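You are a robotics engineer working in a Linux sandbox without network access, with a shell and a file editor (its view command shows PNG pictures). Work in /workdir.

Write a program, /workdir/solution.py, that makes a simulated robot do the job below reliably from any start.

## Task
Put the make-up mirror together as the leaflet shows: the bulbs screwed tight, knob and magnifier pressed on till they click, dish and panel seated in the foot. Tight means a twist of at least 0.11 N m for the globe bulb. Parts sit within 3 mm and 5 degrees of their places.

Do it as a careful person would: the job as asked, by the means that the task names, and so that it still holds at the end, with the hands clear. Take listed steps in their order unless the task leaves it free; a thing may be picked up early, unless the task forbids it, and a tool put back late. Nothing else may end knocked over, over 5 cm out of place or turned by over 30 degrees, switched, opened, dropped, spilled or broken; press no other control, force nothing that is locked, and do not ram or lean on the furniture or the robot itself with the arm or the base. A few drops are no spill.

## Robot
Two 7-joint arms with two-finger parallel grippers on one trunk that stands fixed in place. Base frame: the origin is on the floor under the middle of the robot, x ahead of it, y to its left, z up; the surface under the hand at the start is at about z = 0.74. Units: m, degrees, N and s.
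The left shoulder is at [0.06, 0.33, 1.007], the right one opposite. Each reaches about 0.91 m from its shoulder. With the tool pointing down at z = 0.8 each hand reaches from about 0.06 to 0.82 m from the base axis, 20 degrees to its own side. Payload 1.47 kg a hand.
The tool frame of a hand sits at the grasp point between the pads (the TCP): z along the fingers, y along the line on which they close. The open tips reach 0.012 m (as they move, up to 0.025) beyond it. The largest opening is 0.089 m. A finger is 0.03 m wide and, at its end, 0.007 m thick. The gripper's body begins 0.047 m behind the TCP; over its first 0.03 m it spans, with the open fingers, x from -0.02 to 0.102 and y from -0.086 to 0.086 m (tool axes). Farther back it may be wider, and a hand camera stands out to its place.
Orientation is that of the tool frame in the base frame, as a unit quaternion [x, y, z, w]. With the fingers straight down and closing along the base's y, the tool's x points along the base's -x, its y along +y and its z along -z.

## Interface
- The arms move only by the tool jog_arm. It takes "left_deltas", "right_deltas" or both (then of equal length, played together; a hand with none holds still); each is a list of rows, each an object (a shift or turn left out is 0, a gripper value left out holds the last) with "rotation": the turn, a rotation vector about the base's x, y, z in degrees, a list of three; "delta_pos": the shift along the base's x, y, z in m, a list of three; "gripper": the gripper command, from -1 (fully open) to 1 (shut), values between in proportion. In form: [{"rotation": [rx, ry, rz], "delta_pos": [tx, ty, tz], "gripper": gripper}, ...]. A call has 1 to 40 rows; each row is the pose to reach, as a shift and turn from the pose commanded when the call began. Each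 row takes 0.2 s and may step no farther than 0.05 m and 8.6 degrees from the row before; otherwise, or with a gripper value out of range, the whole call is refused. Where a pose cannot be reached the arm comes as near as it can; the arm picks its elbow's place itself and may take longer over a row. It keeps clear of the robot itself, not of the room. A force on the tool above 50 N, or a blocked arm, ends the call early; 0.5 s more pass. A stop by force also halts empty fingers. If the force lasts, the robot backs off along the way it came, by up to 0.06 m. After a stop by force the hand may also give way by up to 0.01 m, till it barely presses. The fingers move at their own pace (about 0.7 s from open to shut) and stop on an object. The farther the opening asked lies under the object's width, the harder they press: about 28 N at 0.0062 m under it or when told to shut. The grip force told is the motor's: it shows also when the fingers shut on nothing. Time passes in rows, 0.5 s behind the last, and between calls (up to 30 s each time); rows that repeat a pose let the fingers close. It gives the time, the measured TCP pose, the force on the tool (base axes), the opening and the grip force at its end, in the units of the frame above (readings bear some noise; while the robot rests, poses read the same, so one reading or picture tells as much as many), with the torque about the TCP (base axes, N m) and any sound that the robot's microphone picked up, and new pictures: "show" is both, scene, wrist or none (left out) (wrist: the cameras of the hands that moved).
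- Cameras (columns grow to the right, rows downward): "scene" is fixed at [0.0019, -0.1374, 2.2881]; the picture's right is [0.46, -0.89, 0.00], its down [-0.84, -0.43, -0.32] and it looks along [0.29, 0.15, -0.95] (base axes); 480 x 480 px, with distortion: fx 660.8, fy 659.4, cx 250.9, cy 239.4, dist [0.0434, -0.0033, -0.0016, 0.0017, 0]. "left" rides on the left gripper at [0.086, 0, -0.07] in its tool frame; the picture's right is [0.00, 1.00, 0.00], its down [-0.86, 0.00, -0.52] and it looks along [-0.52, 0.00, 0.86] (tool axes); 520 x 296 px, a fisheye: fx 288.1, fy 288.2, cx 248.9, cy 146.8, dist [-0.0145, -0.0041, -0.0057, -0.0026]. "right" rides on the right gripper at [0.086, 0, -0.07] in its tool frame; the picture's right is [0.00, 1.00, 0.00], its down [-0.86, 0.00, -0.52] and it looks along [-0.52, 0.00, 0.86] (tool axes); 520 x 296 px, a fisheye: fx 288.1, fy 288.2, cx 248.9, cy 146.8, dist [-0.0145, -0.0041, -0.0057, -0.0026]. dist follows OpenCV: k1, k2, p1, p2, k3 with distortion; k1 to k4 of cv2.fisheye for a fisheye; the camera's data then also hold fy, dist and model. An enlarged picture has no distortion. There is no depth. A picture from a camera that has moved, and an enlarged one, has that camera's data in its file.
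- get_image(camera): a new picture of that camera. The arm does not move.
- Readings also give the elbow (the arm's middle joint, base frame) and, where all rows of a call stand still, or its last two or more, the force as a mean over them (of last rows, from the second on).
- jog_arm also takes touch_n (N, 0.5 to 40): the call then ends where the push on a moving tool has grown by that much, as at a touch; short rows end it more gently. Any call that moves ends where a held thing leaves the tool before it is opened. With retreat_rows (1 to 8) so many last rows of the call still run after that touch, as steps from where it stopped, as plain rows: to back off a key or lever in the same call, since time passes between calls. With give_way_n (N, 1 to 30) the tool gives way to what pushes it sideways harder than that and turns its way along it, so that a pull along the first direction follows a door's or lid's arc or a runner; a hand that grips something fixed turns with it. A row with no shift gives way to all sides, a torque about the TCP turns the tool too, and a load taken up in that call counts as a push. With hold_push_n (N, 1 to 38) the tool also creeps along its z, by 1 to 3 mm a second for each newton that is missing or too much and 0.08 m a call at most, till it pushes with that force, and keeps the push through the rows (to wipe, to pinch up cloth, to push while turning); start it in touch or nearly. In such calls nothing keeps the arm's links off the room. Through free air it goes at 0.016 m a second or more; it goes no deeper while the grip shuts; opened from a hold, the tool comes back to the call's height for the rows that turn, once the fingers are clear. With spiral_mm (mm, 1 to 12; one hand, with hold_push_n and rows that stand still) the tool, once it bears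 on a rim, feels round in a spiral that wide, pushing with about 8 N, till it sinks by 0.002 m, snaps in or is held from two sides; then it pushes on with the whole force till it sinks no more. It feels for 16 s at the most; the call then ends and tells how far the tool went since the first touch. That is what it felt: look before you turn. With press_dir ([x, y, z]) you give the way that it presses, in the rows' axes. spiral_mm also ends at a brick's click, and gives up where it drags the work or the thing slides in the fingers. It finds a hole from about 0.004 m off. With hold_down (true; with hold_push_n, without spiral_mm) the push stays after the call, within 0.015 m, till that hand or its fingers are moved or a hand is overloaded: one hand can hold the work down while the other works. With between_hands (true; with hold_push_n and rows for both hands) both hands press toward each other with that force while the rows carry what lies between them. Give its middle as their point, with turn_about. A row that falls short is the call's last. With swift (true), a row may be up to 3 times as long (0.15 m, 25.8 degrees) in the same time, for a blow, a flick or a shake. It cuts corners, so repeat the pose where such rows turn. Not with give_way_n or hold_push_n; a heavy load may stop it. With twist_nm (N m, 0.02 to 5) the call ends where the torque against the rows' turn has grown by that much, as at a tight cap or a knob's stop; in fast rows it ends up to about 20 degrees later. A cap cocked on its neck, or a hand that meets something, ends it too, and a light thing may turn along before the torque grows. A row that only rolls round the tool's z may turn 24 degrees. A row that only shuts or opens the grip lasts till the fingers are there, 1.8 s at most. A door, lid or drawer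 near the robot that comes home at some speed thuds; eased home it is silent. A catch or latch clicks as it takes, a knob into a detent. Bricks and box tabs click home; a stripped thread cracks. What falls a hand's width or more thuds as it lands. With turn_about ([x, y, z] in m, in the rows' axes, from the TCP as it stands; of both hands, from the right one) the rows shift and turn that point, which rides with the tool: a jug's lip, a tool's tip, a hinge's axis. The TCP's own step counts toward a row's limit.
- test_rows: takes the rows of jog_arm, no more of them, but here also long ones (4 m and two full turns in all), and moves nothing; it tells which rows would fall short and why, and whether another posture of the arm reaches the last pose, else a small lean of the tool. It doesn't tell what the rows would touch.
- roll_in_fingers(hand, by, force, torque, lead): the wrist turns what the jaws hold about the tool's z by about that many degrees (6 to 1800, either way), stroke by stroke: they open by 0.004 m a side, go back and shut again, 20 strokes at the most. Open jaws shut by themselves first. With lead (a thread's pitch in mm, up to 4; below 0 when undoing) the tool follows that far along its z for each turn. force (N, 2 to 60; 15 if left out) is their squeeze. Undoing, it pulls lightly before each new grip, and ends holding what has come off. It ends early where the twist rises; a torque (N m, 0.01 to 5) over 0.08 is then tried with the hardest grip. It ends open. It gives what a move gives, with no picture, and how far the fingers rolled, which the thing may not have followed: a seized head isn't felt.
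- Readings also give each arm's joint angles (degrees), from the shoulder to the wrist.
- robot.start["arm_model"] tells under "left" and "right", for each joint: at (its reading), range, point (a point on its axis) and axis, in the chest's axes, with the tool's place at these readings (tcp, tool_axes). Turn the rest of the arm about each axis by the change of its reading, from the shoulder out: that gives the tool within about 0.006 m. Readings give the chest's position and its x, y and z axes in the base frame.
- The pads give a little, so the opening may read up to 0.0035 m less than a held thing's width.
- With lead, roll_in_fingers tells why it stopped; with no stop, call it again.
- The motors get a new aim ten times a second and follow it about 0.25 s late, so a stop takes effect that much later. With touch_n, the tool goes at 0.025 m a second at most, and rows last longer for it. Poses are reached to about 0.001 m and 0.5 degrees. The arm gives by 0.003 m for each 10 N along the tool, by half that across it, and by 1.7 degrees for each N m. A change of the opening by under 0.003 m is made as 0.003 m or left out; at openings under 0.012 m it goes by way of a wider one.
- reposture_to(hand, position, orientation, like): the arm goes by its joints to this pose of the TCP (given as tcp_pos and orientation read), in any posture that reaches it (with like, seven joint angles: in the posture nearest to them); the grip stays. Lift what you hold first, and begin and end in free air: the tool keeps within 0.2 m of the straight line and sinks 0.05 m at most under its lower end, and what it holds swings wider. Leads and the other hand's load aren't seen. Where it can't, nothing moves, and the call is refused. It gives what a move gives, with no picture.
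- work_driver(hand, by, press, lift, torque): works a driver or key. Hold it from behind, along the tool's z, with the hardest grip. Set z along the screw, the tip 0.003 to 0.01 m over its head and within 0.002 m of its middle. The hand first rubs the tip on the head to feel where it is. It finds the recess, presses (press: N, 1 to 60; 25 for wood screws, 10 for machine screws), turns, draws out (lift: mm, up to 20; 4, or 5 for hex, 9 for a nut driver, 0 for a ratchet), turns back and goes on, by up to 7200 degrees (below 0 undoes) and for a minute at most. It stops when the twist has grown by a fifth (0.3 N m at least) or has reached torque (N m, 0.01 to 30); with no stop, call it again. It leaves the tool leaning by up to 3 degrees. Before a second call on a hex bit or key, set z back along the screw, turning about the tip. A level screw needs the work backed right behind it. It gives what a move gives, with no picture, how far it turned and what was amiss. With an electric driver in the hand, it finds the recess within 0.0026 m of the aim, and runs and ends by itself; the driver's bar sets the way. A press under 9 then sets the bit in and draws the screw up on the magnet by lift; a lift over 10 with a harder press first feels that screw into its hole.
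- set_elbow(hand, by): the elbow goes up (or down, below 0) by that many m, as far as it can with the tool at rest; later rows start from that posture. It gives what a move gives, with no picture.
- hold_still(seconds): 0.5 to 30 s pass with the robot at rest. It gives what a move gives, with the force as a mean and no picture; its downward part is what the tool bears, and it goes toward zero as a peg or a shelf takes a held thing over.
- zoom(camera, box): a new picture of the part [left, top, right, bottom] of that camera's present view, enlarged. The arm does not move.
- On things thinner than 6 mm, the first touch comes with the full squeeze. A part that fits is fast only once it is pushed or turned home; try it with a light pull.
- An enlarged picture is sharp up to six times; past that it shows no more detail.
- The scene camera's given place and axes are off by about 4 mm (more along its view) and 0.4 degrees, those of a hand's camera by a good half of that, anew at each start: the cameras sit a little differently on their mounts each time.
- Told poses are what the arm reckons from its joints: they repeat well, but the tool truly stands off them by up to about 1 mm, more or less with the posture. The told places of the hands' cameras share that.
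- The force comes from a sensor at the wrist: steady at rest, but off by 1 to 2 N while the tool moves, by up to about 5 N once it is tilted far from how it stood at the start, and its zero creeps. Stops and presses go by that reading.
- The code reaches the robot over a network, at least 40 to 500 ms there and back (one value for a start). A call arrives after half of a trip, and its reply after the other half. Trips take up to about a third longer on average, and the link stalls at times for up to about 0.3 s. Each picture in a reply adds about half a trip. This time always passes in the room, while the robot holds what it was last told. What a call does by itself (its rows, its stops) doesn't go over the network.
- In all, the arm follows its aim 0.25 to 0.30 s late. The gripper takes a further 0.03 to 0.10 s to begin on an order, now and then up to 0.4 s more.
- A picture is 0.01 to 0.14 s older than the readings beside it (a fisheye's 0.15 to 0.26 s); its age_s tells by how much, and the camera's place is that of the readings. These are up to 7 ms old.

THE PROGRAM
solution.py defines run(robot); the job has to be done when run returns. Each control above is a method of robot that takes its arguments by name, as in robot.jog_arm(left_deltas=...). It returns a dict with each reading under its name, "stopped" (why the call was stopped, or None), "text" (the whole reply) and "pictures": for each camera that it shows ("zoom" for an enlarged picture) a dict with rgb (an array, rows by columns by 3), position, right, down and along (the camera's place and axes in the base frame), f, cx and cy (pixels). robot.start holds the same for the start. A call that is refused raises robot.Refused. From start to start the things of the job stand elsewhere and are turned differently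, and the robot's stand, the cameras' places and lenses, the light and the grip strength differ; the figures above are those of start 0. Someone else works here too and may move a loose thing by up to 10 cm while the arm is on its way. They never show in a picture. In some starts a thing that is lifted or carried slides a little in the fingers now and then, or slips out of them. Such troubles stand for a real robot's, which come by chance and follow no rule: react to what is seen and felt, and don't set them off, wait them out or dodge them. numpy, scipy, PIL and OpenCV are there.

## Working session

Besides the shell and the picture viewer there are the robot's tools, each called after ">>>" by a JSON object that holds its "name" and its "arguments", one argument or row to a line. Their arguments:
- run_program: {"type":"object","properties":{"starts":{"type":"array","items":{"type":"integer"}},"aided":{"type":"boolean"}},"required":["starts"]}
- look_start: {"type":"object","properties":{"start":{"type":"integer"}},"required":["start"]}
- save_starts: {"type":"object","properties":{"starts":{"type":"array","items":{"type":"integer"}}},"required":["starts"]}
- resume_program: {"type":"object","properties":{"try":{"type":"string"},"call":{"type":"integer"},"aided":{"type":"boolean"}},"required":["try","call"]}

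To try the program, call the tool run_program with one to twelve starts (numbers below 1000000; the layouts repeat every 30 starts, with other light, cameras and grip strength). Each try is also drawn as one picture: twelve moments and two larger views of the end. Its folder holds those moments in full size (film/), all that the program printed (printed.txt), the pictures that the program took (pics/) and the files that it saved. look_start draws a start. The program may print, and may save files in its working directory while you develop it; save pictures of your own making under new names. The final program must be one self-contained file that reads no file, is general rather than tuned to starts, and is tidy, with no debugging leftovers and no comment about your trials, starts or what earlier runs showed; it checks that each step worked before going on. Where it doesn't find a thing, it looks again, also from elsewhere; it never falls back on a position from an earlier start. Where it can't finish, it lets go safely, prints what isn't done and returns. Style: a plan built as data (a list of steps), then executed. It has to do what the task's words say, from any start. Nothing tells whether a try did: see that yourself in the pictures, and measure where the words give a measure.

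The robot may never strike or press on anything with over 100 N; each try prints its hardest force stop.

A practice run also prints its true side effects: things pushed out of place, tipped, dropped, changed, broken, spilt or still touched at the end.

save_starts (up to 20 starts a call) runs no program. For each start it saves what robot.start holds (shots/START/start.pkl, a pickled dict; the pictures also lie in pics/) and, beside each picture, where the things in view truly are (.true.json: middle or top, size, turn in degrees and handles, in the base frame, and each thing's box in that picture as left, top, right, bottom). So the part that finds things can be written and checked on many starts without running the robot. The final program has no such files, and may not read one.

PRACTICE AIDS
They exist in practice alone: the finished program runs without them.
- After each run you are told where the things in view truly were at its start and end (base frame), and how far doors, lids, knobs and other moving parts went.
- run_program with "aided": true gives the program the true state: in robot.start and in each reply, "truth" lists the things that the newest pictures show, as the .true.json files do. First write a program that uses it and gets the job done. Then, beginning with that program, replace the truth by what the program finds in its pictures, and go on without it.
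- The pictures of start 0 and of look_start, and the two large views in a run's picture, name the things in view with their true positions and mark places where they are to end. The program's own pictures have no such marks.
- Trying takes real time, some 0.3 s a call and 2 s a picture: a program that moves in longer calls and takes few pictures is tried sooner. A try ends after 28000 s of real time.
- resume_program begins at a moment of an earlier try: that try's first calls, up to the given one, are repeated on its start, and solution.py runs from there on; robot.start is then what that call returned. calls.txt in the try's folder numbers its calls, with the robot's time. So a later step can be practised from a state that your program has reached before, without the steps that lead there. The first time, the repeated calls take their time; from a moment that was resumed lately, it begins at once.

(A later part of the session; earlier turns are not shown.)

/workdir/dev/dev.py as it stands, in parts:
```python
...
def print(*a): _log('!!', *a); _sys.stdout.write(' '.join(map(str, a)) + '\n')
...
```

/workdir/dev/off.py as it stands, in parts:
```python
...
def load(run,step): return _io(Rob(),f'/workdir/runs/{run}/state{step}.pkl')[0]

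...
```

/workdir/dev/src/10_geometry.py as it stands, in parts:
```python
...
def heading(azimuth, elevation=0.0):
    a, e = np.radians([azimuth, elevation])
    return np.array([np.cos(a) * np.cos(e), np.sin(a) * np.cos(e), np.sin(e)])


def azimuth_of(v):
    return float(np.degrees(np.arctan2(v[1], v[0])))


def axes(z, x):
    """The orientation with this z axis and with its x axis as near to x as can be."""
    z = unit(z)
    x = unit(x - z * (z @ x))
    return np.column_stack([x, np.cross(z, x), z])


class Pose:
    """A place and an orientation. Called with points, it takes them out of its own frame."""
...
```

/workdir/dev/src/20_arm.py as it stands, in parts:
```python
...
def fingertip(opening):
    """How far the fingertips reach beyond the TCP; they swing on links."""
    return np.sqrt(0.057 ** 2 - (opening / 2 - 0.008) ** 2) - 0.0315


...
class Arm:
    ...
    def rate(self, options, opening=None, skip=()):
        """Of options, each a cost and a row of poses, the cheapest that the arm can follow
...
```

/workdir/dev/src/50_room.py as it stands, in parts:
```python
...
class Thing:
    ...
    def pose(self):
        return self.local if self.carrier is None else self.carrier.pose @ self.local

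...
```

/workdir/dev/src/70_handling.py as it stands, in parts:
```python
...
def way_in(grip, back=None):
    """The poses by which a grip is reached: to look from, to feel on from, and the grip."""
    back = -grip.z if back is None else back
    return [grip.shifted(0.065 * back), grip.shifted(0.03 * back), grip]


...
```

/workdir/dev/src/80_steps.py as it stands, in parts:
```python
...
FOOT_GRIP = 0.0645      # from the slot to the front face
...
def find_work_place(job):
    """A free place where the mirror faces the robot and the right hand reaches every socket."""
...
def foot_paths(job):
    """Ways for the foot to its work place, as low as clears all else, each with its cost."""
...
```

```bash
cd /workdir/dev; cat off.py; cat t12.py; cat t14.py; cat cfg.py; ls /workdir/runs; nproc
```

```text
"""offline access to a saved state:  from off import *; job=load('019_start0',2)"""
import os,sys,glob,time,pickle
os.chdir('/tmp')
exec(''.join(open(f).read() for f in sorted(glob.glob('/workdir/dev/src/*.py')))+open('/workdir/dev/dev.py').read())
del print
np.set_printoptions(precision=4,suppress=True,linewidth=170)
class Rob:
    class Refused(Exception): pass
def load(run,step): return _io(Rob(),f'/workdir/runs/{run}/state{step}.pkl')[0]

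def shot(f):
    d=pickle.load(open(f,'rb')); vs=[]
    for v in d['views']:
        class A: pose=Pose(*v['tool']); opening=v['opening']; lens=Pose(*v['lens']); wood=v['wood']
        vs.append(View(dict(v['pic'],rgb=cv2.imdecode(v['png'],1)),A))
    return vs,Pose(*d['before']),Pose(*d['after']),d
io=_io
from off import *
for s in map(int,sys.argv[1:]):
    run=sorted(glob.glob(f'/workdir/runs/*_start{s}/state1.pkl'))[-1].split('/')[-2]
    job=load(run,1); job.right.chain.low[3]=np.radians(25)
    job.left.q=np.radians([-11,-32,-16,127,-8,85,-158]); job.left.pose=job.left.chain.pose(job.left.q)
    t=time.time()
    try: w=find_work_place(job); print(s,w.p,round(azimuth_of(w.x)),'tray',job.room.tray.pose.p[:2],f'{time.time()-t:.1f}s')
    except Trouble as e: print(s,e)
from off import *
job=load('027_start3',10)
arm=job.right; room=job.room
for t in room.things: print(t.name,t.pose.p,t.pose.z if t.kind is BULB else azimuth_of(t.pose.x),bool(t.carrier))
vs,b,a,d=shot('/workdir/runs/027_start3/p0430_measure_bulb.pkl')
bulb=min(room.bulbs,key=lambda x:distance(x.pose.p[:2],a.p[:2]))
arm.pose=vs[0].tool; arm.q=np.radians([11,50,-1,64,18,94,31]); arm.opening=0.034
bulb.put(a,arm); arm.held=bulb
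print('local',bulb.local.p,bulb.local.z, angle_between(bulb.local.z,Z))
solids=arm.obstacles(); hands=arm.balls(),arm.balls(loaded=False)
res=[]
for cost,poses in into_holder(room,bulb.local):
    g=[gaps(carried(p,hands[i>0]),solids,0.02) for i,p in enumerate(poses)]
    m=np.min(g,axis=0)
    res.append((m.min(),m.argmin(),poses[-1].p,poses[-1].z,poses))
res.sort(key=lambda r:-r[0])
for r in res[:8]: print(r[:4], arm.posture(r[4])[0])
RESUME=[]; STOP=99
002_start1
003_start0
004_start0
005_start0
006_start0
007_start0
008_start0
009_start0
010_start0
011_start0
012_start0
013_start0
014_start0
015_start0
016_start0
016_start1
016_start2
016_start3
016_start4
016_start5
016_start6
016_start7
016_start8
016_start9
017_start10
017_start11
017_start12
017_start13
017_start14
017_start15
017_start16
017_start17
017_start18
017_start19
018_start1
018_start14
018_start4
018_start5
018_start9
019_start0
020_start0
021_start0
022_start0
023_start0
024_start1
024_start2
024_start3
024_start4
025_start1
026_start4
027_start1
027_start2
027_start3
027_start4
027_start5
027_start6
028_start10
028_start11
028_start12
028_start13
028_start2
028_start3
028_start5
028_start7
028_start8
028_start9
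2
```

```bash
cd /workdir/dev; cat > t17.py <<'EOF'
from off import *
for s in map(int,sys.argv[1:]):
    run=sorted(glob.glob(f'/workdir/runs/*_start{s}/state1.pkl'))[-1].split('/')[-2]
    job=load(run,1)
    for a in (job.left,job.right): a.chain.low[3]=np.radians(25); a.failed=[]; a.chosen=None; a.still=True
    foot=job.room.foot
    def parked(a):
        y={"left":0.5,"right":-0.25}[a.side]
        _,p,q=a.rate([(0,[Pose([0.33,y,1.08],axes(-Z,heading(az)))]) for az in range(0,360,45)])
        a.q=q;a.pose=p[0]
    parked(job.left);parked(job.right)
    try: job.work_place=find_work_place(job)
    except Trouble as e: print(s,e); continue
    in_foot = [Pose([0, -0.02475, fingertip(FOOT_GRIP) - 0.009], axes(-Z, side * X)) for side in (1, -1)]
    options = [(cost, way_in(foot.pose @ grip) + [pose @ grip for pose in path]) for (cost, path), grip in product(foot_paths(job), in_foot)]
    print(s,run,'foot',foot.pose.p[:2],round(azimuth_of(foot.pose.x)),'->',job.work_place.p[:2],round(azimuth_of(job.work_place.x)),len(options),[round(a.rate(options,FOOT_GRIP+.006,[foot])[0],1) for a in (job.left,job.right)],flush=True)
EOF
python3 t17.py $(seq 0 19)
```

```text
0 020_start0 foot [0.3966 0.1257] -104 -> [0.525 0.132] -90 12 [np.float64(1.7), np.float64(2.7)]
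1 027_start1 foot [0.4606 0.1337] 82 -> [0.495 0.164] -70 12 [np.float64(3.5), np.float64(4.3)]
2 028_start2 foot [0.4157 0.1546] 173 -> [0.51 0.14] -90 4 [np.float64(4.0), np.float64(5.0)]
3 028_start3 foot [0.4604 0.1166] -130 -> [0.5781 0.124 ] -90 12 [np.float64(1.9), np.float64(2.9)]
4 027_start4 foot [0.4638 0.1309] -73 -> [0.555 0.14 ] -90 6 [np.float64(1.7), np.float64(2.5)]Traceback (most recent call last):
  File "/workdir/dev/t17.py", line 3, in <module>
    run=sorted(glob.glob(f'/workdir/runs/*_start{s}/state1.pkl'))[-1].split('/')[-2]
        ~~~~~~~~~~~~~~~~~~~~~~~~~~~~~~~~~~~~~~~~~~~~~~~~~~~~~~~~~^^^^
IndexError: list index out of range
```

```bash
cd /workdir/dev; ls /workdir/runs/*/state1.pkl | cut -d/ -f4 | tr '\n' ' '; python3 t17.py 6 7 8 9 10 11 12 13
```

```text
019_start0 020_start0 024_start1 024_start2 024_start3 024_start4 027_start1 027_start2 027_start3 027_start4 027_start6 028_start10 028_start11 028_start12 028_start13 028_start2 028_start3 028_start7 028_start8 028_start9 6 027_start6 foot [0.464  0.0845] 30 -> [0.555 0.084] -90 8 [np.float64(4.2), np.float64(4.8)]
7 028_start7 foot [0.6107 0.1855] 2 -> [0.4865 0.156 ] -70 8 [np.float64(2.4), inf]
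8 028_start8 foot [0.3914 0.1282] -132 -> [0.525 0.164] -80 12 [np.float64(2.0), np.float64(2.9)]
9 028_start9 foot [0.3707 0.0899] -85 -> [0.51 0.1 ] -80 6 [np.float64(1.7), np.float64(1.9)]
10 028_start10 foot [0.4759 0.0732] 153 -> [0.5924 0.1   ] -90 12 [np.float64(3.0), np.float64(3.8)]
11 028_start11 foot [0.49   0.1498] 24 -> [0.5478 0.156 ] -80 12 [np.float64(2.8), np.float64(3.5)]
12 028_start12 foot [0.5488 0.1597] 159 -> [0.495 0.164] -70 12 [np.float64(3.1), np.float64(5.3)]
13 028_start13 foot [0.4293 0.1429] 173 -> [0.51  0.148] -90 12 [np.float64(2.4), np.float64(3.5)]
```

>>> {"name": "run_program", "arguments": {
  "starts": [3,5,7,10,13,14,15,16,17,18,19]
}}

```text
start 3: the program ran to its end; ended at 1594 s after 1020 calls; force stops 0; side effects: none; picture: runs/029_start3/film.png
truly, at the start (base frame, m): mirror foot middle [0.46, 0.117, 0.762], turned -131.0 degrees; mirror panel middle [0.535, 0.366, 0.782], turned -87.0 degrees; pink ring dish middle [0.606, -0.258, 0.752], turned -158.0 degrees; globe bulb middle [0.436, -0.053, 0.771], turned 90.0 degrees; globe bulb middle [0.498, -0.053, 0.771], turned 90.0 degrees; globe bulb middle [0.56, -0.053, 0.771], turned 90.0 degrees; globe bulb middle [0.637, -0.18, 0.756], turned 96.0 degrees; globe bulb middle [0.568, -0.154, 0.76], turned 158.0 degrees; globe bulb middle [0.47, -0.184, 0.76], turned -8.0 degrees; dimmer knob middle [0.42, -0.181, 0.752], turned 90.0 degrees; round magnifier middle [0.48, -0.296, 0.747], turned 15.0 degrees; blue parts tray middle [0.498, -0.125, 0.749], turned -90.0 degrees; mirror leaflet middle [0.82, 0.099, 0.873], turned -98.0 degrees
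truly, at the end (base frame, m): mirror foot middle [0.587, 0.124, 0.762], turned -87.0 degrees; mirror panel middle [0.597, 0.125, 0.882], turned -87.0 degrees; pink ring dish middle [0.556, 0.158, 0.78], turned 93.0 degrees; globe bulb middle [0.582, 0.038, 0.976], turned 93.0 degrees; globe bulb middle [0.574, 0.21, 0.896], turned 93.0 degrees; globe bulb middle [0.574, 0.21, 0.976], turned 93.0 degrees; globe bulb middle [0.582, 0.038, 0.816], turned 93.0 degrees; globe bulb middle [0.582, 0.038, 0.896], turned -87.0 degrees; globe bulb middle [0.574, 0.21, 0.816], turned -87.0 degrees; dimmer knob middle [0.559, 0.087, 0.785], turned 123.0 degrees; round magnifier middle [0.585, 0.098, 0.826], turned 93.0 degrees; blue parts tray middle [0.498, -0.125, 0.749], turned -90.0 degrees; foam mirror rest middle [0.549, 0.367, 0.755], turned -87.0 degrees
seat the dish: the dish does not go into its place
seat the dish: the foot lies otherwise than it did
The mirror is put together.

start 5: the program ran to its end; ended at 284 s after 172 calls; force stops 0; side effects: none; picture: runs/029_start5/film.png
truly, at the start (base frame, m): mirror foot middle [0.482, -0.005, 0.762], turned 20.0 degrees; mirror panel middle [0.502, 0.262, 0.782], turned -73.0 degrees; pink ring dish middle [0.646, -0.195, 0.752], turned -32.0 degrees; globe bulb middle [0.436, -0.153, 0.771], turned 90.0 degrees; globe bulb middle [0.498, -0.153, 0.771], turned 90.0 degrees; globe bulb middle [0.56, -0.153, 0.771], turned 90.0 degrees; globe bulb middle [0.472, -0.251, 0.76], turned -37.0 degrees; globe bulb middle [0.492, -0.376, 0.754], turned -99.0 degrees; globe bulb middle [0.41, -0.383, 0.754], turned -93.0 degrees; dimmer knob middle [0.42, -0.281, 0.752], turned 90.0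 degrees; round magnifier middle [0.554, -0.409, 0.747], turned 92.0 degrees; blue parts tray middle [0.498, -0.225, 0.749], turned -90.0 degrees; foam mirror rest middle [0.515, 0.266, 0.755], turned -73.0 degrees; mirror leaflet middle [0.834, -0.016, 0.873], turned -103.0 degrees
truly, at the end (base frame, m): mirror foot middle [0.624, 0.027, 0.762], turned -90.0 degrees; mirror panel middle [0.502, 0.262, 0.782], turned -73.0 degrees; pink ring dish middle [0.646, -0.195, 0.752], turned -32.0 degrees; globe bulb middle [0.436, -0.153, 0.771], turned 90.0 degrees; globe bulb middle [0.498, -0.153, 0.771], turned 90.0 degrees; globe bulb middle [0.56, -0.153, 0.771], turned 90.0 degrees; globe bulb middle [0.474, -0.25, 0.76], turned 39.0 degrees; globe bulb middle [0.492, -0.376, 0.754], turned -99.0 degrees; globe bulb middle [0.41, -0.383, 0.754], turned -93.0 degrees; dimmer knob middle [0.594, -0.009, 0.785], turned 121.0 degrees; round magnifier middle [0.554, -0.409, 0.747], turned 92.0 degrees; blue parts tray middle [0.498, -0.225, 0.749], turned -90.0 degrees
find the parts: not found: magnifier
seat the dish: there is no room to grip the dish
seat the dish: there is no room to grip the dish
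seat the dish: there is no room to grip the dish
seat the dish: there is no room to grip the dish
seat the dish: there is no room to grip the dish
seat the dish: there is no room to grip the dish
seat the dish: there is no room to grip the dish
seat the dish: there is no room to grip the dish
Not done: seat the dish; seat the panel; steady the mirror; screw in bulb 1; screw in bulb 2; screw in bulb 3; screw in bulb 4; screw in bulb 5; screw in bulb 6; put the magnifier on its peg; press the magnifier till it clicks

start 7: the program ran to its end; ended at 364 s after 238 calls; force stops 0; side effects: none; picture: runs/029_start7/film.png
truly, at the start (base frame, m): mirror foot middle [0.612, 0.186, 0.762], turned 2.0 degrees; mirror panel middle [0.508, 0.398, 0.782], turned -96.0 degrees; pink ring dish middle [0.565, -0.158, 0.756], turned -39.0 degrees; globe bulb middle [0.474, -0.042, 0.771], turned 94.0 degrees; globe bulb middle [0.536, -0.037, 0.771], turned 94.0 degrees; globe bulb middle [0.597, -0.032, 0.771], turned 94.0 degrees; globe bulb middle [0.478, -0.099, 0.771], turned 94.0 degrees; globe bulb middle [0.59, -0.274, 0.756], turned -100.0 degrees; globe bulb middle [0.634, -0.142, 0.76], turned 117.0 degrees; dimmer knob middle [0.468, -0.171, 0.752], turned 94.0 degrees; round magnifier middle [0.504, -0.29, 0.747], turned -26.0 degrees; foam mirror rest middle [0.522, 0.397, 0.755], turned -96.0 degrees; blue parts tray middle [0.541, -0.109, 0.749], turned -86.0 degrees
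truly, at the end (base frame, m): mirror foot middle [0.547, 0.156, 0.762], turned -90.0 degrees; mirror panel middle [0.558, 0.156, 0.882], turned -90.0 degrees; pink ring dish middle [0.518, 0.192, 0.78], turned -90.0 degrees; globe bulb middle [0.474, -0.042, 0.771], turned 94.0 degrees; globe bulb middle [0.536, -0.037, 0.771], turned 94.0 degrees; globe bulb middle [0.664, -0.339, 0.765], turned 49.0 degrees; globe bulb middle [0.478, -0.099, 0.771], turned 94.0 degrees; globe bulb middle [0.59, -0.274, 0.756], turned -100.0 degrees; globe bulb middle [0.616, -0.147, 0.761], turned -166.0 degrees; dimmer knob middle [0.518, 0.12, 0.785], turned 124.0 degrees; round magnifier middle [0.504, -0.29, 0.747], turned -26.0 degrees; foam mirror rest middle [0.521, 0.397, 0.755], turned -96.0 degrees; blue parts tray middle [0.541, -0.109, 0.749], turned -86.0 degrees
seat the dish: the bulb is not where it was
screw in bulb 1: there is no clear way for the right arm
screw in bulb 1: there is no clear way for the right arm
screw in bulb 1: there is no clear way for the right arm
screw in bulb 1: there is no clear way for the right arm
screw in bulb 1: there is no clear way for the right arm
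screw in bulb 1: there is no clear way for the right arm
screw in bulb 1: there is no clear way for the right arm
screw in bulb 1: there is no clear way for the right arm
Not done: screw in bulb 1; screw in bulb 2; screw in bulb 3; screw in bulb 4; screw in bulb 5; screw in bulb 6; put the magnifier on its peg; press the magnifier till it clicks

start 10: the program ran to its end; ended at 1536 s after 970 calls; force stops 0; side effects: none; picture: runs/029_start10/film.png
truly, at the start (base frame, m): mirror foot middle [0.476, 0.074, 0.762], turned 153.0 degrees; mirror panel middle [0.516, 0.335, 0.782], turned -87.0 degrees; pink ring dish middle [0.509, -0.231, 0.756], turned 44.0 degrees; globe bulb middle [0.436, -0.103, 0.771], turned 90.0 degrees; globe bulb middle [0.498, -0.103, 0.771], turned 90.0 degrees; globe bulb middle [0.56, -0.103, 0.771], turned 90.0 degrees; globe bulb middle [0.436, -0.16, 0.771], turned 90.0 degrees; globe bulb middle [0.568, -0.224, 0.758], turned 157.0 degrees; globe bulb middle [0.636, -0.171, 0.756], turned -97.0 degrees; dimmer knob middle [0.42, -0.231, 0.752], turned 90.0 degrees; round magnifier middle [0.572, -0.344, 0.747], turned -140.0 degrees; blue parts tray middle [0.498, -0.175, 0.749], turned -90.0 degrees
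truly, at the end (base frame, m): mirror foot middle [0.62, 0.106, 0.762], turned -89.0 degrees; mirror panel middle [0.63, 0.106, 0.882], turned -89.0 degrees; pink ring dish middle [0.588, 0.141, 0.78], turned 92.0 degrees; globe bulb middle [0.608, 0.192, 0.896], turned 91.0 degrees; globe bulb middle [0.608, 0.192, 0.976], turned 91.0 degrees; globe bulb middle [0.612, 0.02, 0.976], turned 91.0 degrees; globe bulb middle [0.612, 0.02, 0.896], turned 91.0 degrees; globe bulb middle [0.608, 0.192, 0.816], turned 91.0 degrees; globe bulb middle [0.612, 0.02, 0.816], turned 91.0 degrees; dimmer knob middle [0.59, 0.069, 0.785], turned 91.0 degrees; round magnifier middle [0.617, 0.08, 0.826], turned -89.0 degrees; blue parts tray middle [0.498, -0.175, 0.749], turned -90.0 degrees; foam mirror rest middle [0.529, 0.336, 0.755], turned -87.0 degrees
find the parts: not found: magnifier
The mirror is put together.

start 13: the program ran to its end; ended at 1540 s after 895 calls; force stops 0; side effects: none; picture: runs/029_start13/film.png
truly, at the start (base frame, m): mirror foot middle [0.428, 0.143, 0.762], turned 173.0 degrees; mirror panel middle [0.37, 0.377, 0.782], turned -77.0 degrees; pink ring dish middle [0.452, -0.306, 0.752], turned 123.0 degrees; globe bulb middle [0.321, -0.043, 0.771], turned 92.0 degrees; globe bulb middle [0.383, -0.04, 0.771], turned 92.0 degrees; globe bulb middle [0.445, -0.037, 0.771], turned 92.0 degrees; globe bulb middle [0.337, -0.279, 0.756], turned -49.0 degrees; globe bulb middle [0.386, -0.097, 0.771], turned 92.0 degrees; globe bulb middle [0.379, -0.165, 0.76], turned -166.0 degrees; dimmer knob middle [0.311, -0.171, 0.752], turned 92.0 degrees; round magnifier middle [0.537, -0.089, 0.747], turned -94.0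 degrees; mirror leaflet middle [0.711, 0.129, 0.873], turned -88.0 degrees; blue parts tray middle [0.386, -0.112, 0.749], turned -88.0 degrees
truly, at the end (base frame, m): mirror foot middle [0.524, 0.151, 0.762], turned -88.0 degrees; mirror panel middle [0.534, 0.152, 0.882], turned -88.0 degrees; pink ring dish middle [0.493, 0.186, 0.78], turned -88.0 degrees; globe bulb middle [0.513, 0.237, 0.896], turned 92.0 degrees; globe bulb middle [0.517, 0.065, 0.976], turned 92.0 degrees; globe bulb middle [0.513, 0.237, 0.976], turned 92.0 degrees; globe bulb middle [0.517, 0.065, 0.816], turned 92.0 degrees; globe bulb middle [0.517, 0.065, 0.896], turned 92.0 degrees; globe bulb middle [0.512, 0.237, 0.816], turned -88.0 degrees; dimmer knob middle [0.495, 0.114, 0.785], turned 124.0 degrees; round magnifier middle [0.522, 0.126, 0.826], turned 92.0 degrees; foam mirror rest middle [0.384, 0.381, 0.755], turned -77.0 degrees; blue parts tray middle [0.387, -0.111, 0.749], turned -87.0 degrees
screw in bulb 5: the bulb is not where it was
The mirror is put together.

start 14: the program ran to its end; ended at 318 s after 217 calls; force stops 0; side effects: none; picture: runs/029_start14/film.png
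truly, at the start (base frame, m): mirror foot middle [0.53, 0.122, 0.762], turned -46.0 degrees; mirror panel middle [0.561, 0.361, 0.782], turned -91.0 degrees; pink ring dish middle [0.536, -0.181, 0.756], turned 0.0 degrees; globe bulb middle [0.486, -0.053, 0.771], turned 90.0 degrees; globe bulb middle [0.548, -0.053, 0.771], turned 90.0 degrees; globe bulb middle [0.61, -0.053, 0.771], turned 90.0 degrees; globe bulb middle [0.603, -0.286, 0.756], turned 35.0 degrees; globe bulb middle [0.496, -0.317, 0.756], turned -99.0 degrees; globe bulb middle [0.649, -0.115, 0.768], turned 102.0 degrees; dimmer knob middle [0.47, -0.181, 0.752], turned 90.0 degrees; round magnifier middle [0.614, -0.181, 0.751], turned 90.0 degrees; blue parts tray middle [0.548, -0.125, 0.749], turned -90.0 degrees
truly, at the end (base frame, m): mirror foot middle [0.535, 0.131, 0.762], turned -90.0 degrees; mirror panel middle [0.545, 0.13, 0.882], turned -90.0 degrees; pink ring dish middle [0.505, 0.167, 0.78], turned 91.0 degrees; globe bulb middle [0.486, -0.053, 0.771], turned 90.0 degrees; globe bulb middle [0.548, -0.053, 0.771], turned 90.0 degrees; globe bulb middle [0.699, -0.294, 0.765], turned 45.0 degrees; globe bulb middle [0.603, -0.286, 0.756], turned 35.0 degrees; globe bulb middle [0.496, -0.317, 0.756], turned -99.0 degrees; globe bulb middle [0.649, -0.115, 0.768], turned 102.0 degrees; dimmer knob middle [0.505, 0.095, 0.785], turned 120.0 degrees; round magnifier middle [0.614, -0.181, 0.751], turned 90.0 degrees; blue parts tray middle [0.548, -0.125, 0.749], turned -90.0 degrees; foam mirror rest middle [0.575, 0.361, 0.755], turned -91.0 degrees
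screw in bulb 1: there is no clear way for the right arm
screw in bulb 1: there is no clear way for the right arm
screw in bulb 1: there is no clear way for the right arm
screw in bulb 1: there is no clear way for the right arm
screw in bulb 1: there is no clear way for the right arm
screw in bulb 1: there is no clear way for the right arm
screw in bulb 1: there is no clear way for the right arm
screw in bulb 1: there is no clear way for the right arm
Not done: screw in bulb 1; screw in bulb 2; screw in bulb 3; screw in bulb 4; screw in bulb 5; screw in bulb 6; put the magnifier on its peg; press the magnifier till it clicks

start 15: the program ran to its end; ended at 1451 s after 950 calls; force stops 0; side effects: none; picture: runs/029_start15/film.png
truly, at the start (base frame, m): mirror foot middle [0.362, 0.183, 0.762], turned 7.0 degrees; mirror panel middle [0.371, 0.41, 0.782], turned -87.0 degrees; pink ring dish middle [0.379, -0.17, 0.756], turned 3.0 degrees; globe bulb middle [0.323, -0.045, 0.771], turned 93.0 degrees; globe bulb middle [0.385, -0.042, 0.771], turned 93.0 degrees; globe bulb middle [0.447, -0.039, 0.771], turned 93.0 degrees; globe bulb middle [0.331, -0.139, 0.76], turned -86.0 degrees; globe bulb middle [0.388, -0.099, 0.771], turned 93.0 degrees; globe bulb middle [0.389, -0.306, 0.756], turned 31.0 degrees; dimmer knob middle [0.313, -0.173, 0.752], turned 93.0 degrees; round magnifier middle [0.467, -0.146, 0.751], turned 60.0 degrees; mirror leaflet middle [0.697, 0.173, 0.873], turned -89.0 degrees; blue parts tray middle [0.388, -0.114, 0.749], turned -87.0 degrees; foam mirror rest middle [0.385, 0.411, 0.755], turned -87.0 degrees
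truly, at the end (base frame, m): mirror foot middle [0.483, 0.181, 0.762], turned -68.0 degrees; mirror panel middle [0.492, 0.185, 0.882], turned -68.0 degrees; pink ring dish middle [0.442, 0.203, 0.78], turned 112.0 degrees; globe bulb middle [0.442, 0.258, 0.896], turned 112.0 degrees; globe bulb middle [0.505, 0.098, 0.976], turned 112.0 degrees; globe bulb middle [0.442, 0.258, 0.976], turned -68.0 degrees; globe bulb middle [0.442, 0.258, 0.816], turned 112.0 degrees; globe bulb middle [0.505, 0.098, 0.896], turned 111.0 degrees; globe bulb middle [0.505, 0.098, 0.816], turned 112.0 degrees; dimmer knob middle [0.468, 0.136, 0.785], turned 114.0 degrees; round magnifier middle [0.49, 0.156, 0.826], turned -68.0 degrees; foam mirror rest middle [0.384, 0.411, 0.755], turned -87.0 degrees; blue parts tray middle [0.388, -0.113, 0.749], turned -87.0 degrees
stand the foot facing the robot: the fingers met something on their way to the foot
The mirror is put together.

start 16: the program ran to its end; ended at 1633 s after 1023 calls; force stops 0; side effects: none; picture: runs/029_start16/film.png
truly, at the start (base frame, m): mirror foot middle [0.449, 0.044, 0.762], turned 12.0 degrees; mirror panel middle [0.384, 0.34, 0.782], turned -98.0 degrees; pink ring dish middle [0.323, -0.316, 0.752], turned 62.0 degrees; globe bulb middle [0.336, -0.103, 0.771], turned 90.0 degrees; globe bulb middle [0.398, -0.103, 0.771], turned 90.0 degrees; globe bulb middle [0.46, -0.103, 0.771], turned 90.0 degrees; globe bulb middle [0.398, -0.247, 0.76], turned 111.0 degrees; globe bulb middle [0.531, -0.181, 0.757], turned -43.0 degrees; globe bulb middle [0.403, -0.317, 0.756], turned 18.0 degrees; dimmer knob middle [0.32, -0.231, 0.752], turned 90.0 degrees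; round magnifier middle [0.464, -0.231, 0.751], turned 90.0 degrees; blue parts tray middle [0.398, -0.175, 0.749], turned -90.0 degrees; mirror leaflet middle [0.745, 0.048, 0.873], turned -80.0 degrees
truly, at the end (base frame, m): mirror foot middle [0.539, 0.085, 0.762], turned -89.0 degrees; mirror panel middle [0.549, 0.086, 0.882], turned -89.0 degrees; pink ring dish middle [0.508, 0.121, 0.78], turned 92.0 degrees; globe bulb middle [0.528, 0.171, 0.896], turned 91.0 degrees; globe bulb middle [0.532, 0.0, 0.976], turned 91.0 degrees; globe bulb middle [0.528, 0.171, 0.976], turned -89.0 degrees; globe bulb middle [0.532, 0.0, 0.896], turned 91.0 degrees; globe bulb middle [0.532, 0.0, 0.816], turned 91.0 degrees; globe bulb middle [0.528, 0.171, 0.816], turned -89.0 degrees; dimmer knob middle [0.51, 0.049, 0.785], turned 88.0 degrees; round magnifier middle [0.537, 0.06, 0.826], turned -89.0 degrees; blue parts tray middle [0.398, -0.175, 0.749], turned -90.0 degrees; foam mirror rest middle [0.398, 0.338, 0.755], turned -98.0 degrees
put the knob on its shaft: the knob does not go into its place
seat the panel: the panel does not go into its slot
seat the panel: the panel does not go into its slot
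The mirror is put together.

start 17: the program ran to its end; ended at 1464 s after 916 calls; force stops 0; side effects: none; picture: runs/029_start17/film.png
truly, at the start (base frame, m): mirror foot middle [0.481, 0.143, 0.762], turned 44.0 degrees; mirror panel middle [0.423, 0.411, 0.782], turned -85.0 degrees; pink ring dish middle [0.594, -0.109, 0.752], turned -28.0 degrees; globe bulb middle [0.378, -0.062, 0.771], turned 85.0 degrees; globe bulb middle [0.44, -0.067, 0.771], turned 85.0 degrees; globe bulb middle [0.501, -0.072, 0.771], turned 85.0 degrees; globe bulb middle [0.373, -0.119, 0.771], turned 85.0 degrees; globe bulb middle [0.358, -0.282, 0.756], turned -102.0 degrees; globe bulb middle [0.497, -0.129, 0.771], turned 85.0 degrees; dimmer knob middle [0.352, -0.189, 0.752], turned 85.0 degrees; round magnifier middle [0.466, -0.193, 0.751], turned -35.0 degrees; blue parts tray middle [0.434, -0.139, 0.749], turned -95.0 degrees; foam mirror rest middle [0.437, 0.412, 0.755], turned -85.0 degrees; mirror leaflet middle [0.779, 0.065, 0.873], turned -79.0 degrees
truly, at the end (base frame, m): mirror foot middle [0.569, 0.127, 0.762], turned -89.0 degrees; mirror panel middle [0.58, 0.128, 0.882], turned -89.0 degrees; pink ring dish middle [0.538, 0.162, 0.78], turned 91.0 degrees; globe bulb middle [0.558, 0.213, 0.976], turned -89.0 degrees; globe bulb middle [0.562, 0.041, 0.976], turned 91.0 degrees; globe bulb middle [0.558, 0.213, 0.896], turned 91.0 degrees; globe bulb middle [0.562, 0.041, 0.896], turned 91.0 degrees; globe bulb middle [0.562, 0.041, 0.816], turned 91.0 degrees; globe bulb middle [0.558, 0.213, 0.816], turned 91.0 degrees; dimmer knob middle [0.54, 0.09, 0.785], turned 110.0 degrees; round magnifier middle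 [0.567, 0.101, 0.826], turned 91.0 degrees; foam mirror rest middle [0.437, 0.413, 0.755], turned -85.0 degrees; blue parts tray middle [0.432, -0.139, 0.749], turned -95.0 degrees
seat the panel: the panel does not go into its slot
The mirror is put together.

start 18: the program ran to its end; ended at 1732 s after 1084 calls; force stops 0; side effects: none; picture: runs/029_start18/film.png
truly, at the start (base frame, m): mirror foot middle [0.543, 0.098, 0.762], turned -157.0 degrees; mirror panel middle [0.5, 0.361, 0.782], turned -83.0 degrees; pink ring dish middle [0.593, -0.35, 0.752], turned 29.0 degrees; globe bulb middle [0.481, -0.094, 0.771], turned 89.0 degrees; globe bulb middle [0.543, -0.095, 0.771], turned 89.0 degrees; globe bulb middle [0.605, -0.097, 0.771], turned 89.0 degrees; globe bulb middle [0.518, -0.324, 0.756], turned 10.0 degrees; globe bulb middle [0.605, -0.194, 0.76], turned -33.0 degrees; globe bulb middle [0.695, -0.3, 0.756], turned 56.0 degrees; dimmer knob middle [0.463, -0.222, 0.752], turned 89.0 degrees; round magnifier middle [0.694, -0.163, 0.747], turned -146.0 degrees; blue parts tray middle [0.542, -0.167, 0.749], turned -91.0 degrees
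truly, at the end (base frame, m): mirror foot middle [0.539, 0.115, 0.762], turned -89.0 degrees; mirror panel middle [0.549, 0.115, 0.882], turned -89.0 degrees; pink ring dish middle [0.508, 0.151, 0.78], turned -90.0 degrees; globe bulb middle [0.528, 0.201, 0.976], turned 91.0 degrees; globe bulb middle [0.531, 0.029, 0.976], turned 91.0 degrees; globe bulb middle [0.528, 0.201, 0.896], turned 91.0 degrees; globe bulb middle [0.528, 0.201, 0.816], turned 91.0 degrees; globe bulb middle [0.531, 0.029, 0.896], turned -89.0 degrees; globe bulb middle [0.531, 0.029, 0.816], turned -89.0 degrees; dimmer knob middle [0.509, 0.079, 0.785], turned 120.0 degrees; round magnifier middle [0.536, 0.089, 0.826], turned -89.0 degrees; foam mirror rest middle [0.513, 0.362, 0.755], turned -83.0 degrees; blue parts tray middle [0.536, -0.168, 0.749], turned -91.0 degrees
seat the dish: the dish does not go into its place
screw in bulb 5: the fingers stopped at 0.0000 m, not at 0.033 m
screw in bulb 5: the bulb lies otherwise than it did
screw in bulb 5: the bulb lies otherwise than it did
The mirror is put together.

start 19: the program ran to its end; ended at 1494 s after 919 calls; force stops 0; side effects: none; picture: runs/029_start19/film.png
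truly, at the start (base frame, m): mirror foot middle [0.42, 0.052, 0.762], turned 10.0 degrees; mirror panel middle [0.442, 0.312, 0.782], turned -86.0 degrees; pink ring dish middle [0.43, -0.221, 0.756], turned 4.0 degrees; globe bulb middle [0.37, -0.098, 0.771], turned 94.0 degrees; globe bulb middle [0.432, -0.093, 0.771], turned 94.0 degrees; globe bulb middle [0.494, -0.088, 0.771], turned 94.0 degrees; globe bulb middle [0.496, -0.218, 0.76], turned -101.0 degrees; globe bulb middle [0.531, -0.307, 0.756], turned -169.0 degrees; globe bulb middle [0.375, -0.154, 0.771], turned -35.0 degrees; dimmer knob middle [0.364, -0.226, 0.752], turned 94.0 degrees; round magnifier middle [0.436, -0.299, 0.747], turned 28.0 degrees; blue parts tray middle [0.437, -0.164, 0.749], turned -86.0 degrees; foam mirror rest middle [0.456, 0.313, 0.755], turned -86.0 degrees
truly, at the end (base frame, m): mirror foot middle [0.579, 0.088, 0.762], turned -88.0 degrees; mirror panel middle [0.589, 0.089, 0.882], turned -88.0 degrees; pink ring dish middle [0.548, 0.123, 0.78], turned 92.0 degrees; globe bulb middle [0.567, 0.175, 0.896], turned 92.0 degrees; globe bulb middle [0.572, 0.003, 0.976], turned 92.0 degrees; globe bulb middle [0.567, 0.175, 0.976], turned 92.0 degrees; globe bulb middle [0.567, 0.175, 0.816], turned -88.0 degrees; globe bulb middle [0.572, 0.003, 0.816], turned -88.0 degrees; globe bulb middle [0.572, 0.003, 0.896], turned 92.0 degrees; dimmer knob middle [0.55, 0.052, 0.785], turned 97.0 degrees; round magnifier middle [0.577, 0.063, 0.826], turned 92.0 degrees; blue parts tray middle [0.437, -0.165, 0.749], turned -86.0 degrees; foam mirror rest middle [0.456, 0.314, 0.755], turned -86.0 degrees
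The mirror is put together.
```

```bash
cd /workdir/dev; cat L.sh; ./L.sh 7 220 | tail -40; echo; ./L.sh 14 220 | tail -25
```

```text
#!/bin/sh
# L.sh start [grep pattern] : log of the newest run of that start without the move lines
d=$(ls -d /workdir/runs/*_start$1 | tail -1); echo $d; grep -v '^   \.' $d/log.txt | cut -c1-${2:-220}
  measure  #141 dish [0.5182 0.1911 0.8268] d [-0.3 -0.0 0.0] rot [0.3 -0.1 -0.3] m [0.72 0.58 0.68 0.47 0.72 0.61] seen [0.84]
  insert dish lead 0.006 short -0.2 lateral [0.4 0.8 0.0] calls 2
  look  #147 foot [0.5478 0.1547 0.7740] d [-0.1 0.1 0.0] rot [-0.0 0.0 -0.1] m [0.87 0.87] seen [0.52]
  confirm  #148 dish [0.5176 0.1906 0.7920] d [0.0 0.0 0.0] rot [0.0 0.0 0.0] m [0.82 0.71] seen [0.87]
== step 5 seat the panel at call 148 215s real 223
  look  #152 panel [0.5216 0.3968 0.7880] d [1.4 0.7 -0.0] rot [0.0 -0.0 0.0] m [0.93 0.93] seen [0.88]
  measure  #156 panel [0.5211 0.3960 0.7880] d [-0.5 -0.8 0.0] rot [-0.0 0.0 0.0] m [0.93 0.93] seen [0.86]
  rate aim_camera 48 options cost 1.4 0.3s [0.43 0.25 -0.87] [-0.90 0.12 -0.41]
  rate aim_camera 48 options cost 1.1 0.1s [0.87 0.40 -0.30] [0.50 -0.69 0.52]
  measure  #177 foot [0.5472 0.1553 0.7755] d [-0.5 0.6 1.5] rot [-0.0 0.0 0.2] m [0.95 0.95] seen [0.78]
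  measure  #177 panel [0.5525 0.1525 0.9455] d [-0.5 -2.5 -0.3] rot [0.3 -0.5 0.0] m [0.89 0.89] seen [0.64]
  measure  #180 panel [0.5520 0.1554 0.9305] d [0.0 0.1 -0.4] rot [-0.1 -0.0 -0.0] m [0.89 0.89] seen [0.65]
  insert panel lead 0.026 short -2.2 lateral [0.6 0.2 0.0] calls 2
== step 6 steady the mirror at call 184 281s real 284
  rate aim_camera 48 options cost 0.3 0.0s [0.90 0.34 -0.28] [0.44 -0.70 0.56]
  rate aim_camera 48 options cost 1.1 0.2s [0.43 0.25 -0.87] [-0.90 0.12 -0.41]
  measure  #198 panel [0.5525 0.1555 0.8956] d [0.2 0.2 -1.9] rot [-0.0 -0.2 -0.3] m [0.89 0.89 0.89 0.23 0.24] seen [0.68]
== step 7 screw in bulb 1 at call 198 307s real 306
  rate take 120 options cost 0.8 0.3s [0.00 0.00 -1.00] [-0.87 0.50 0.00]
  look  #204 bulb [0.5970 -0.0324 0.7795] d [-0.1 0.8 -0.0] rot [0.00 0.00 -1.00] m [0.83 0.83] seen [1.00]
  measure  #211 bulb [0.5973 -0.0339 0.8436] d [-0.9 -0.2 1.5] rot [0.01 -0.00 -1.00] m [0.79 0.80 0.79 0.39 0.78 0.56] seen [0.89]
!! screw in bulb 1: there is no clear way for the right arm
  measure  #213 bulb [0.5974 -0.0340 0.8437] d [-0.1 0.0 -0.0] rot [0.00 -0.00 -1.00] m [0.79 0.79 0.79 0.38 0.79 0.55] seen [0.89]
!! screw in bulb 1: there is no clear way for the right arm
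  measure  #215 bulb [0.5976 -0.0341 0.8435] d [-0.3 -0.0 0.2] rot [-0.01 0.00 -1.00] m [0.79 0.80 0.80 0.40 0.81 0.56] seen [0.89]
!! screw in bulb 1: there is no clear way for the right arm
  measure  #217 bulb [0.5976 -0.0341 0.8435] d [0.1 0.0 -0.0] rot [-0.00 -0.00 -1.00] m [0.79 0.78 0.79 0.40 0.79 0.54] seen [0.89]
!! screw in bulb 1: there is no clear way for the right arm
  measure  #219 bulb [0.5976 -0.0341 0.8435] d [-0.0 -0.0 0.0] rot [-0.00 -0.00 -1.00] m [0.80 0.81 0.81 0.39 0.81 0.55] seen [0.88]
!! screw in bulb 1: there is no clear way for the right arm
  measure  #221 bulb [0.5974 -0.0340 0.8436] d [0.3 0.0 -0.1] rot [-0.00 -0.00 -1.00] m [0.77 0.79 0.79 0.44 0.79 0.54] seen [0.89]
!! screw in bulb 1: there is no clear way for the right arm
  measure  #223 bulb [0.5975 -0.0340 0.8435] d [-0.1 0.0 0.0] rot [0.00 -0.00 -1.00] m [0.77 0.78 0.78 0.39 0.78 0.55] seen [0.89]
!! screw in bulb 1: there is no clear way for the right arm
  measure  #225 bulb [0.5975 -0.0340 0.8435] d [-0.0 0.0 0.0] rot [-0.00 -0.00 -1.00] m [0.80 0.80 0.79 0.38 0.80 0.56] seen [0.89]
!! screw in bulb 1: there is no clear way for the right arm
  measure  #227 bulb [0.5975 -0.0340 0.8436] d [-0.0 -0.0 -0.1] rot [0.00 -0.00 -1.00] m [0.82 0.82 0.82 0.38 0.82 0.56] seen [0.88]
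  rate lay_down 376 options cost 0.8 0.8s [0.00 0.01 -1.00] [-0.26 0.97 0.00]
!! Not done: screw in bulb 1; screw in bulb 2; screw in bulb 3; screw in bulb 4; screw in bulb 5; screw in bulb 6; put the magnifier on its peg; press the magnifier till it clicks
== end 238 calls 364s real 401

  rate aim_camera 48 options cost 1.0 0.1s [0.43 0.24 -0.87] [-0.90 0.12 -0.42]
  measure  #176 panel [0.5412 0.1302 0.8964] d [0.0 -0.6 -1.4] rot [-0.1 0.1 -0.3] m [0.86 0.86 0.86 0.21 0.23] seen [0.71]
== step 7 screw in bulb 1 at call 176 261s real 254
  rate take 120 options cost 0.9 0.4s [0.00 0.00 -1.00] [-0.97 0.26 0.00]
  look  #183 bulb [0.6107 -0.0530 0.7795] d [0.2 -0.4 0.0] rot [0.00 0.00 -1.00] m [0.83 0.83] seen [1.00]
  measure  #190 bulb [0.6113 -0.0523 0.8431] d [-0.8 0.2 0.9] rot [0.00 -0.01 -1.00] m [0.72 0.72 0.72 0.39 0.75 0.74] seen [0.85]
!! screw in bulb 1: there is no clear way for the right arm
  measure  #192 bulb [0.6113 -0.0523 0.8430] d [0.0 -0.0 0.2] rot [0.00 -0.01 -1.00] m [0.73 0.74 0.74 0.39 0.77 0.74] seen [0.85]
!! screw in bulb 1: there is no clear way for the right arm
  measure  #194 bulb [0.6116 -0.0524 0.8429] d [-0.3 -0.0 0.2] rot [-0.01 -0.00 -1.00] m [0.77 0.77 0.77 0.39 0.75 0.74] seen [0.86]
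!! screw in bulb 1: there is no clear way for the right arm
  measure  #196 bulb [0.6118 -0.0524 0.8428] d [-0.2 0.0 0.0] rot [-0.02 -0.00 -1.00] m [0.78 0.78 0.77 0.43 0.76 0.76] seen [0.86]
!! screw in bulb 1: there is no clear way for the right arm
  measure  #198 bulb [0.6118 -0.0524 0.8428] d [0.1 -0.0 0.1] rot [-0.01 -0.00 -1.00] m [0.76 0.76 0.75 0.43 0.77 0.74] seen [0.86]
!! screw in bulb 1: there is no clear way for the right arm
  measure  #200 bulb [0.6116 -0.0523 0.8430] d [0.1 -0.0 -0.2] rot [-0.01 -0.00 -1.00] m [0.74 0.74 0.74 0.37 0.74 0.74] seen [0.86]
!! screw in bulb 1: there is no clear way for the right arm
  measure  #202 bulb [0.6117 -0.0524 0.8428] d [-0.1 0.0 0.2] rot [-0.01 -0.00 -1.00] m [0.76 0.77 0.76 0.35 0.76 0.75] seen [0.86]
!! screw in bulb 1: there is no clear way for the right arm
  measure  #204 bulb [0.6115 -0.0523 0.8429] d [0.3 -0.0 -0.1] rot [-0.00 -0.00 -1.00] m [0.76 0.76 0.76 0.35 0.77 0.74] seen [0.85]
!! screw in bulb 1: there is no clear way for the right arm
  measure  #206 bulb [0.6114 -0.0523 0.8430] d [0.1 -0.0 -0.1] rot [0.00 -0.01 -1.00] m [0.74 0.74 0.75 0.40 0.74 0.73] seen [0.85]
  rate lay_down 400 options cost 0.7 1.5s [0.00 0.01 -1.00] [-0.50 0.87 0.00]
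!! Not done: screw in bulb 1; screw in bulb 2; screw in bulb 3; screw in bulb 4; screw in bulb 5; screw in bulb 6; put the magnifier on its peg; press the magnifier till it clicks
== end 217 calls 318s real 341
```

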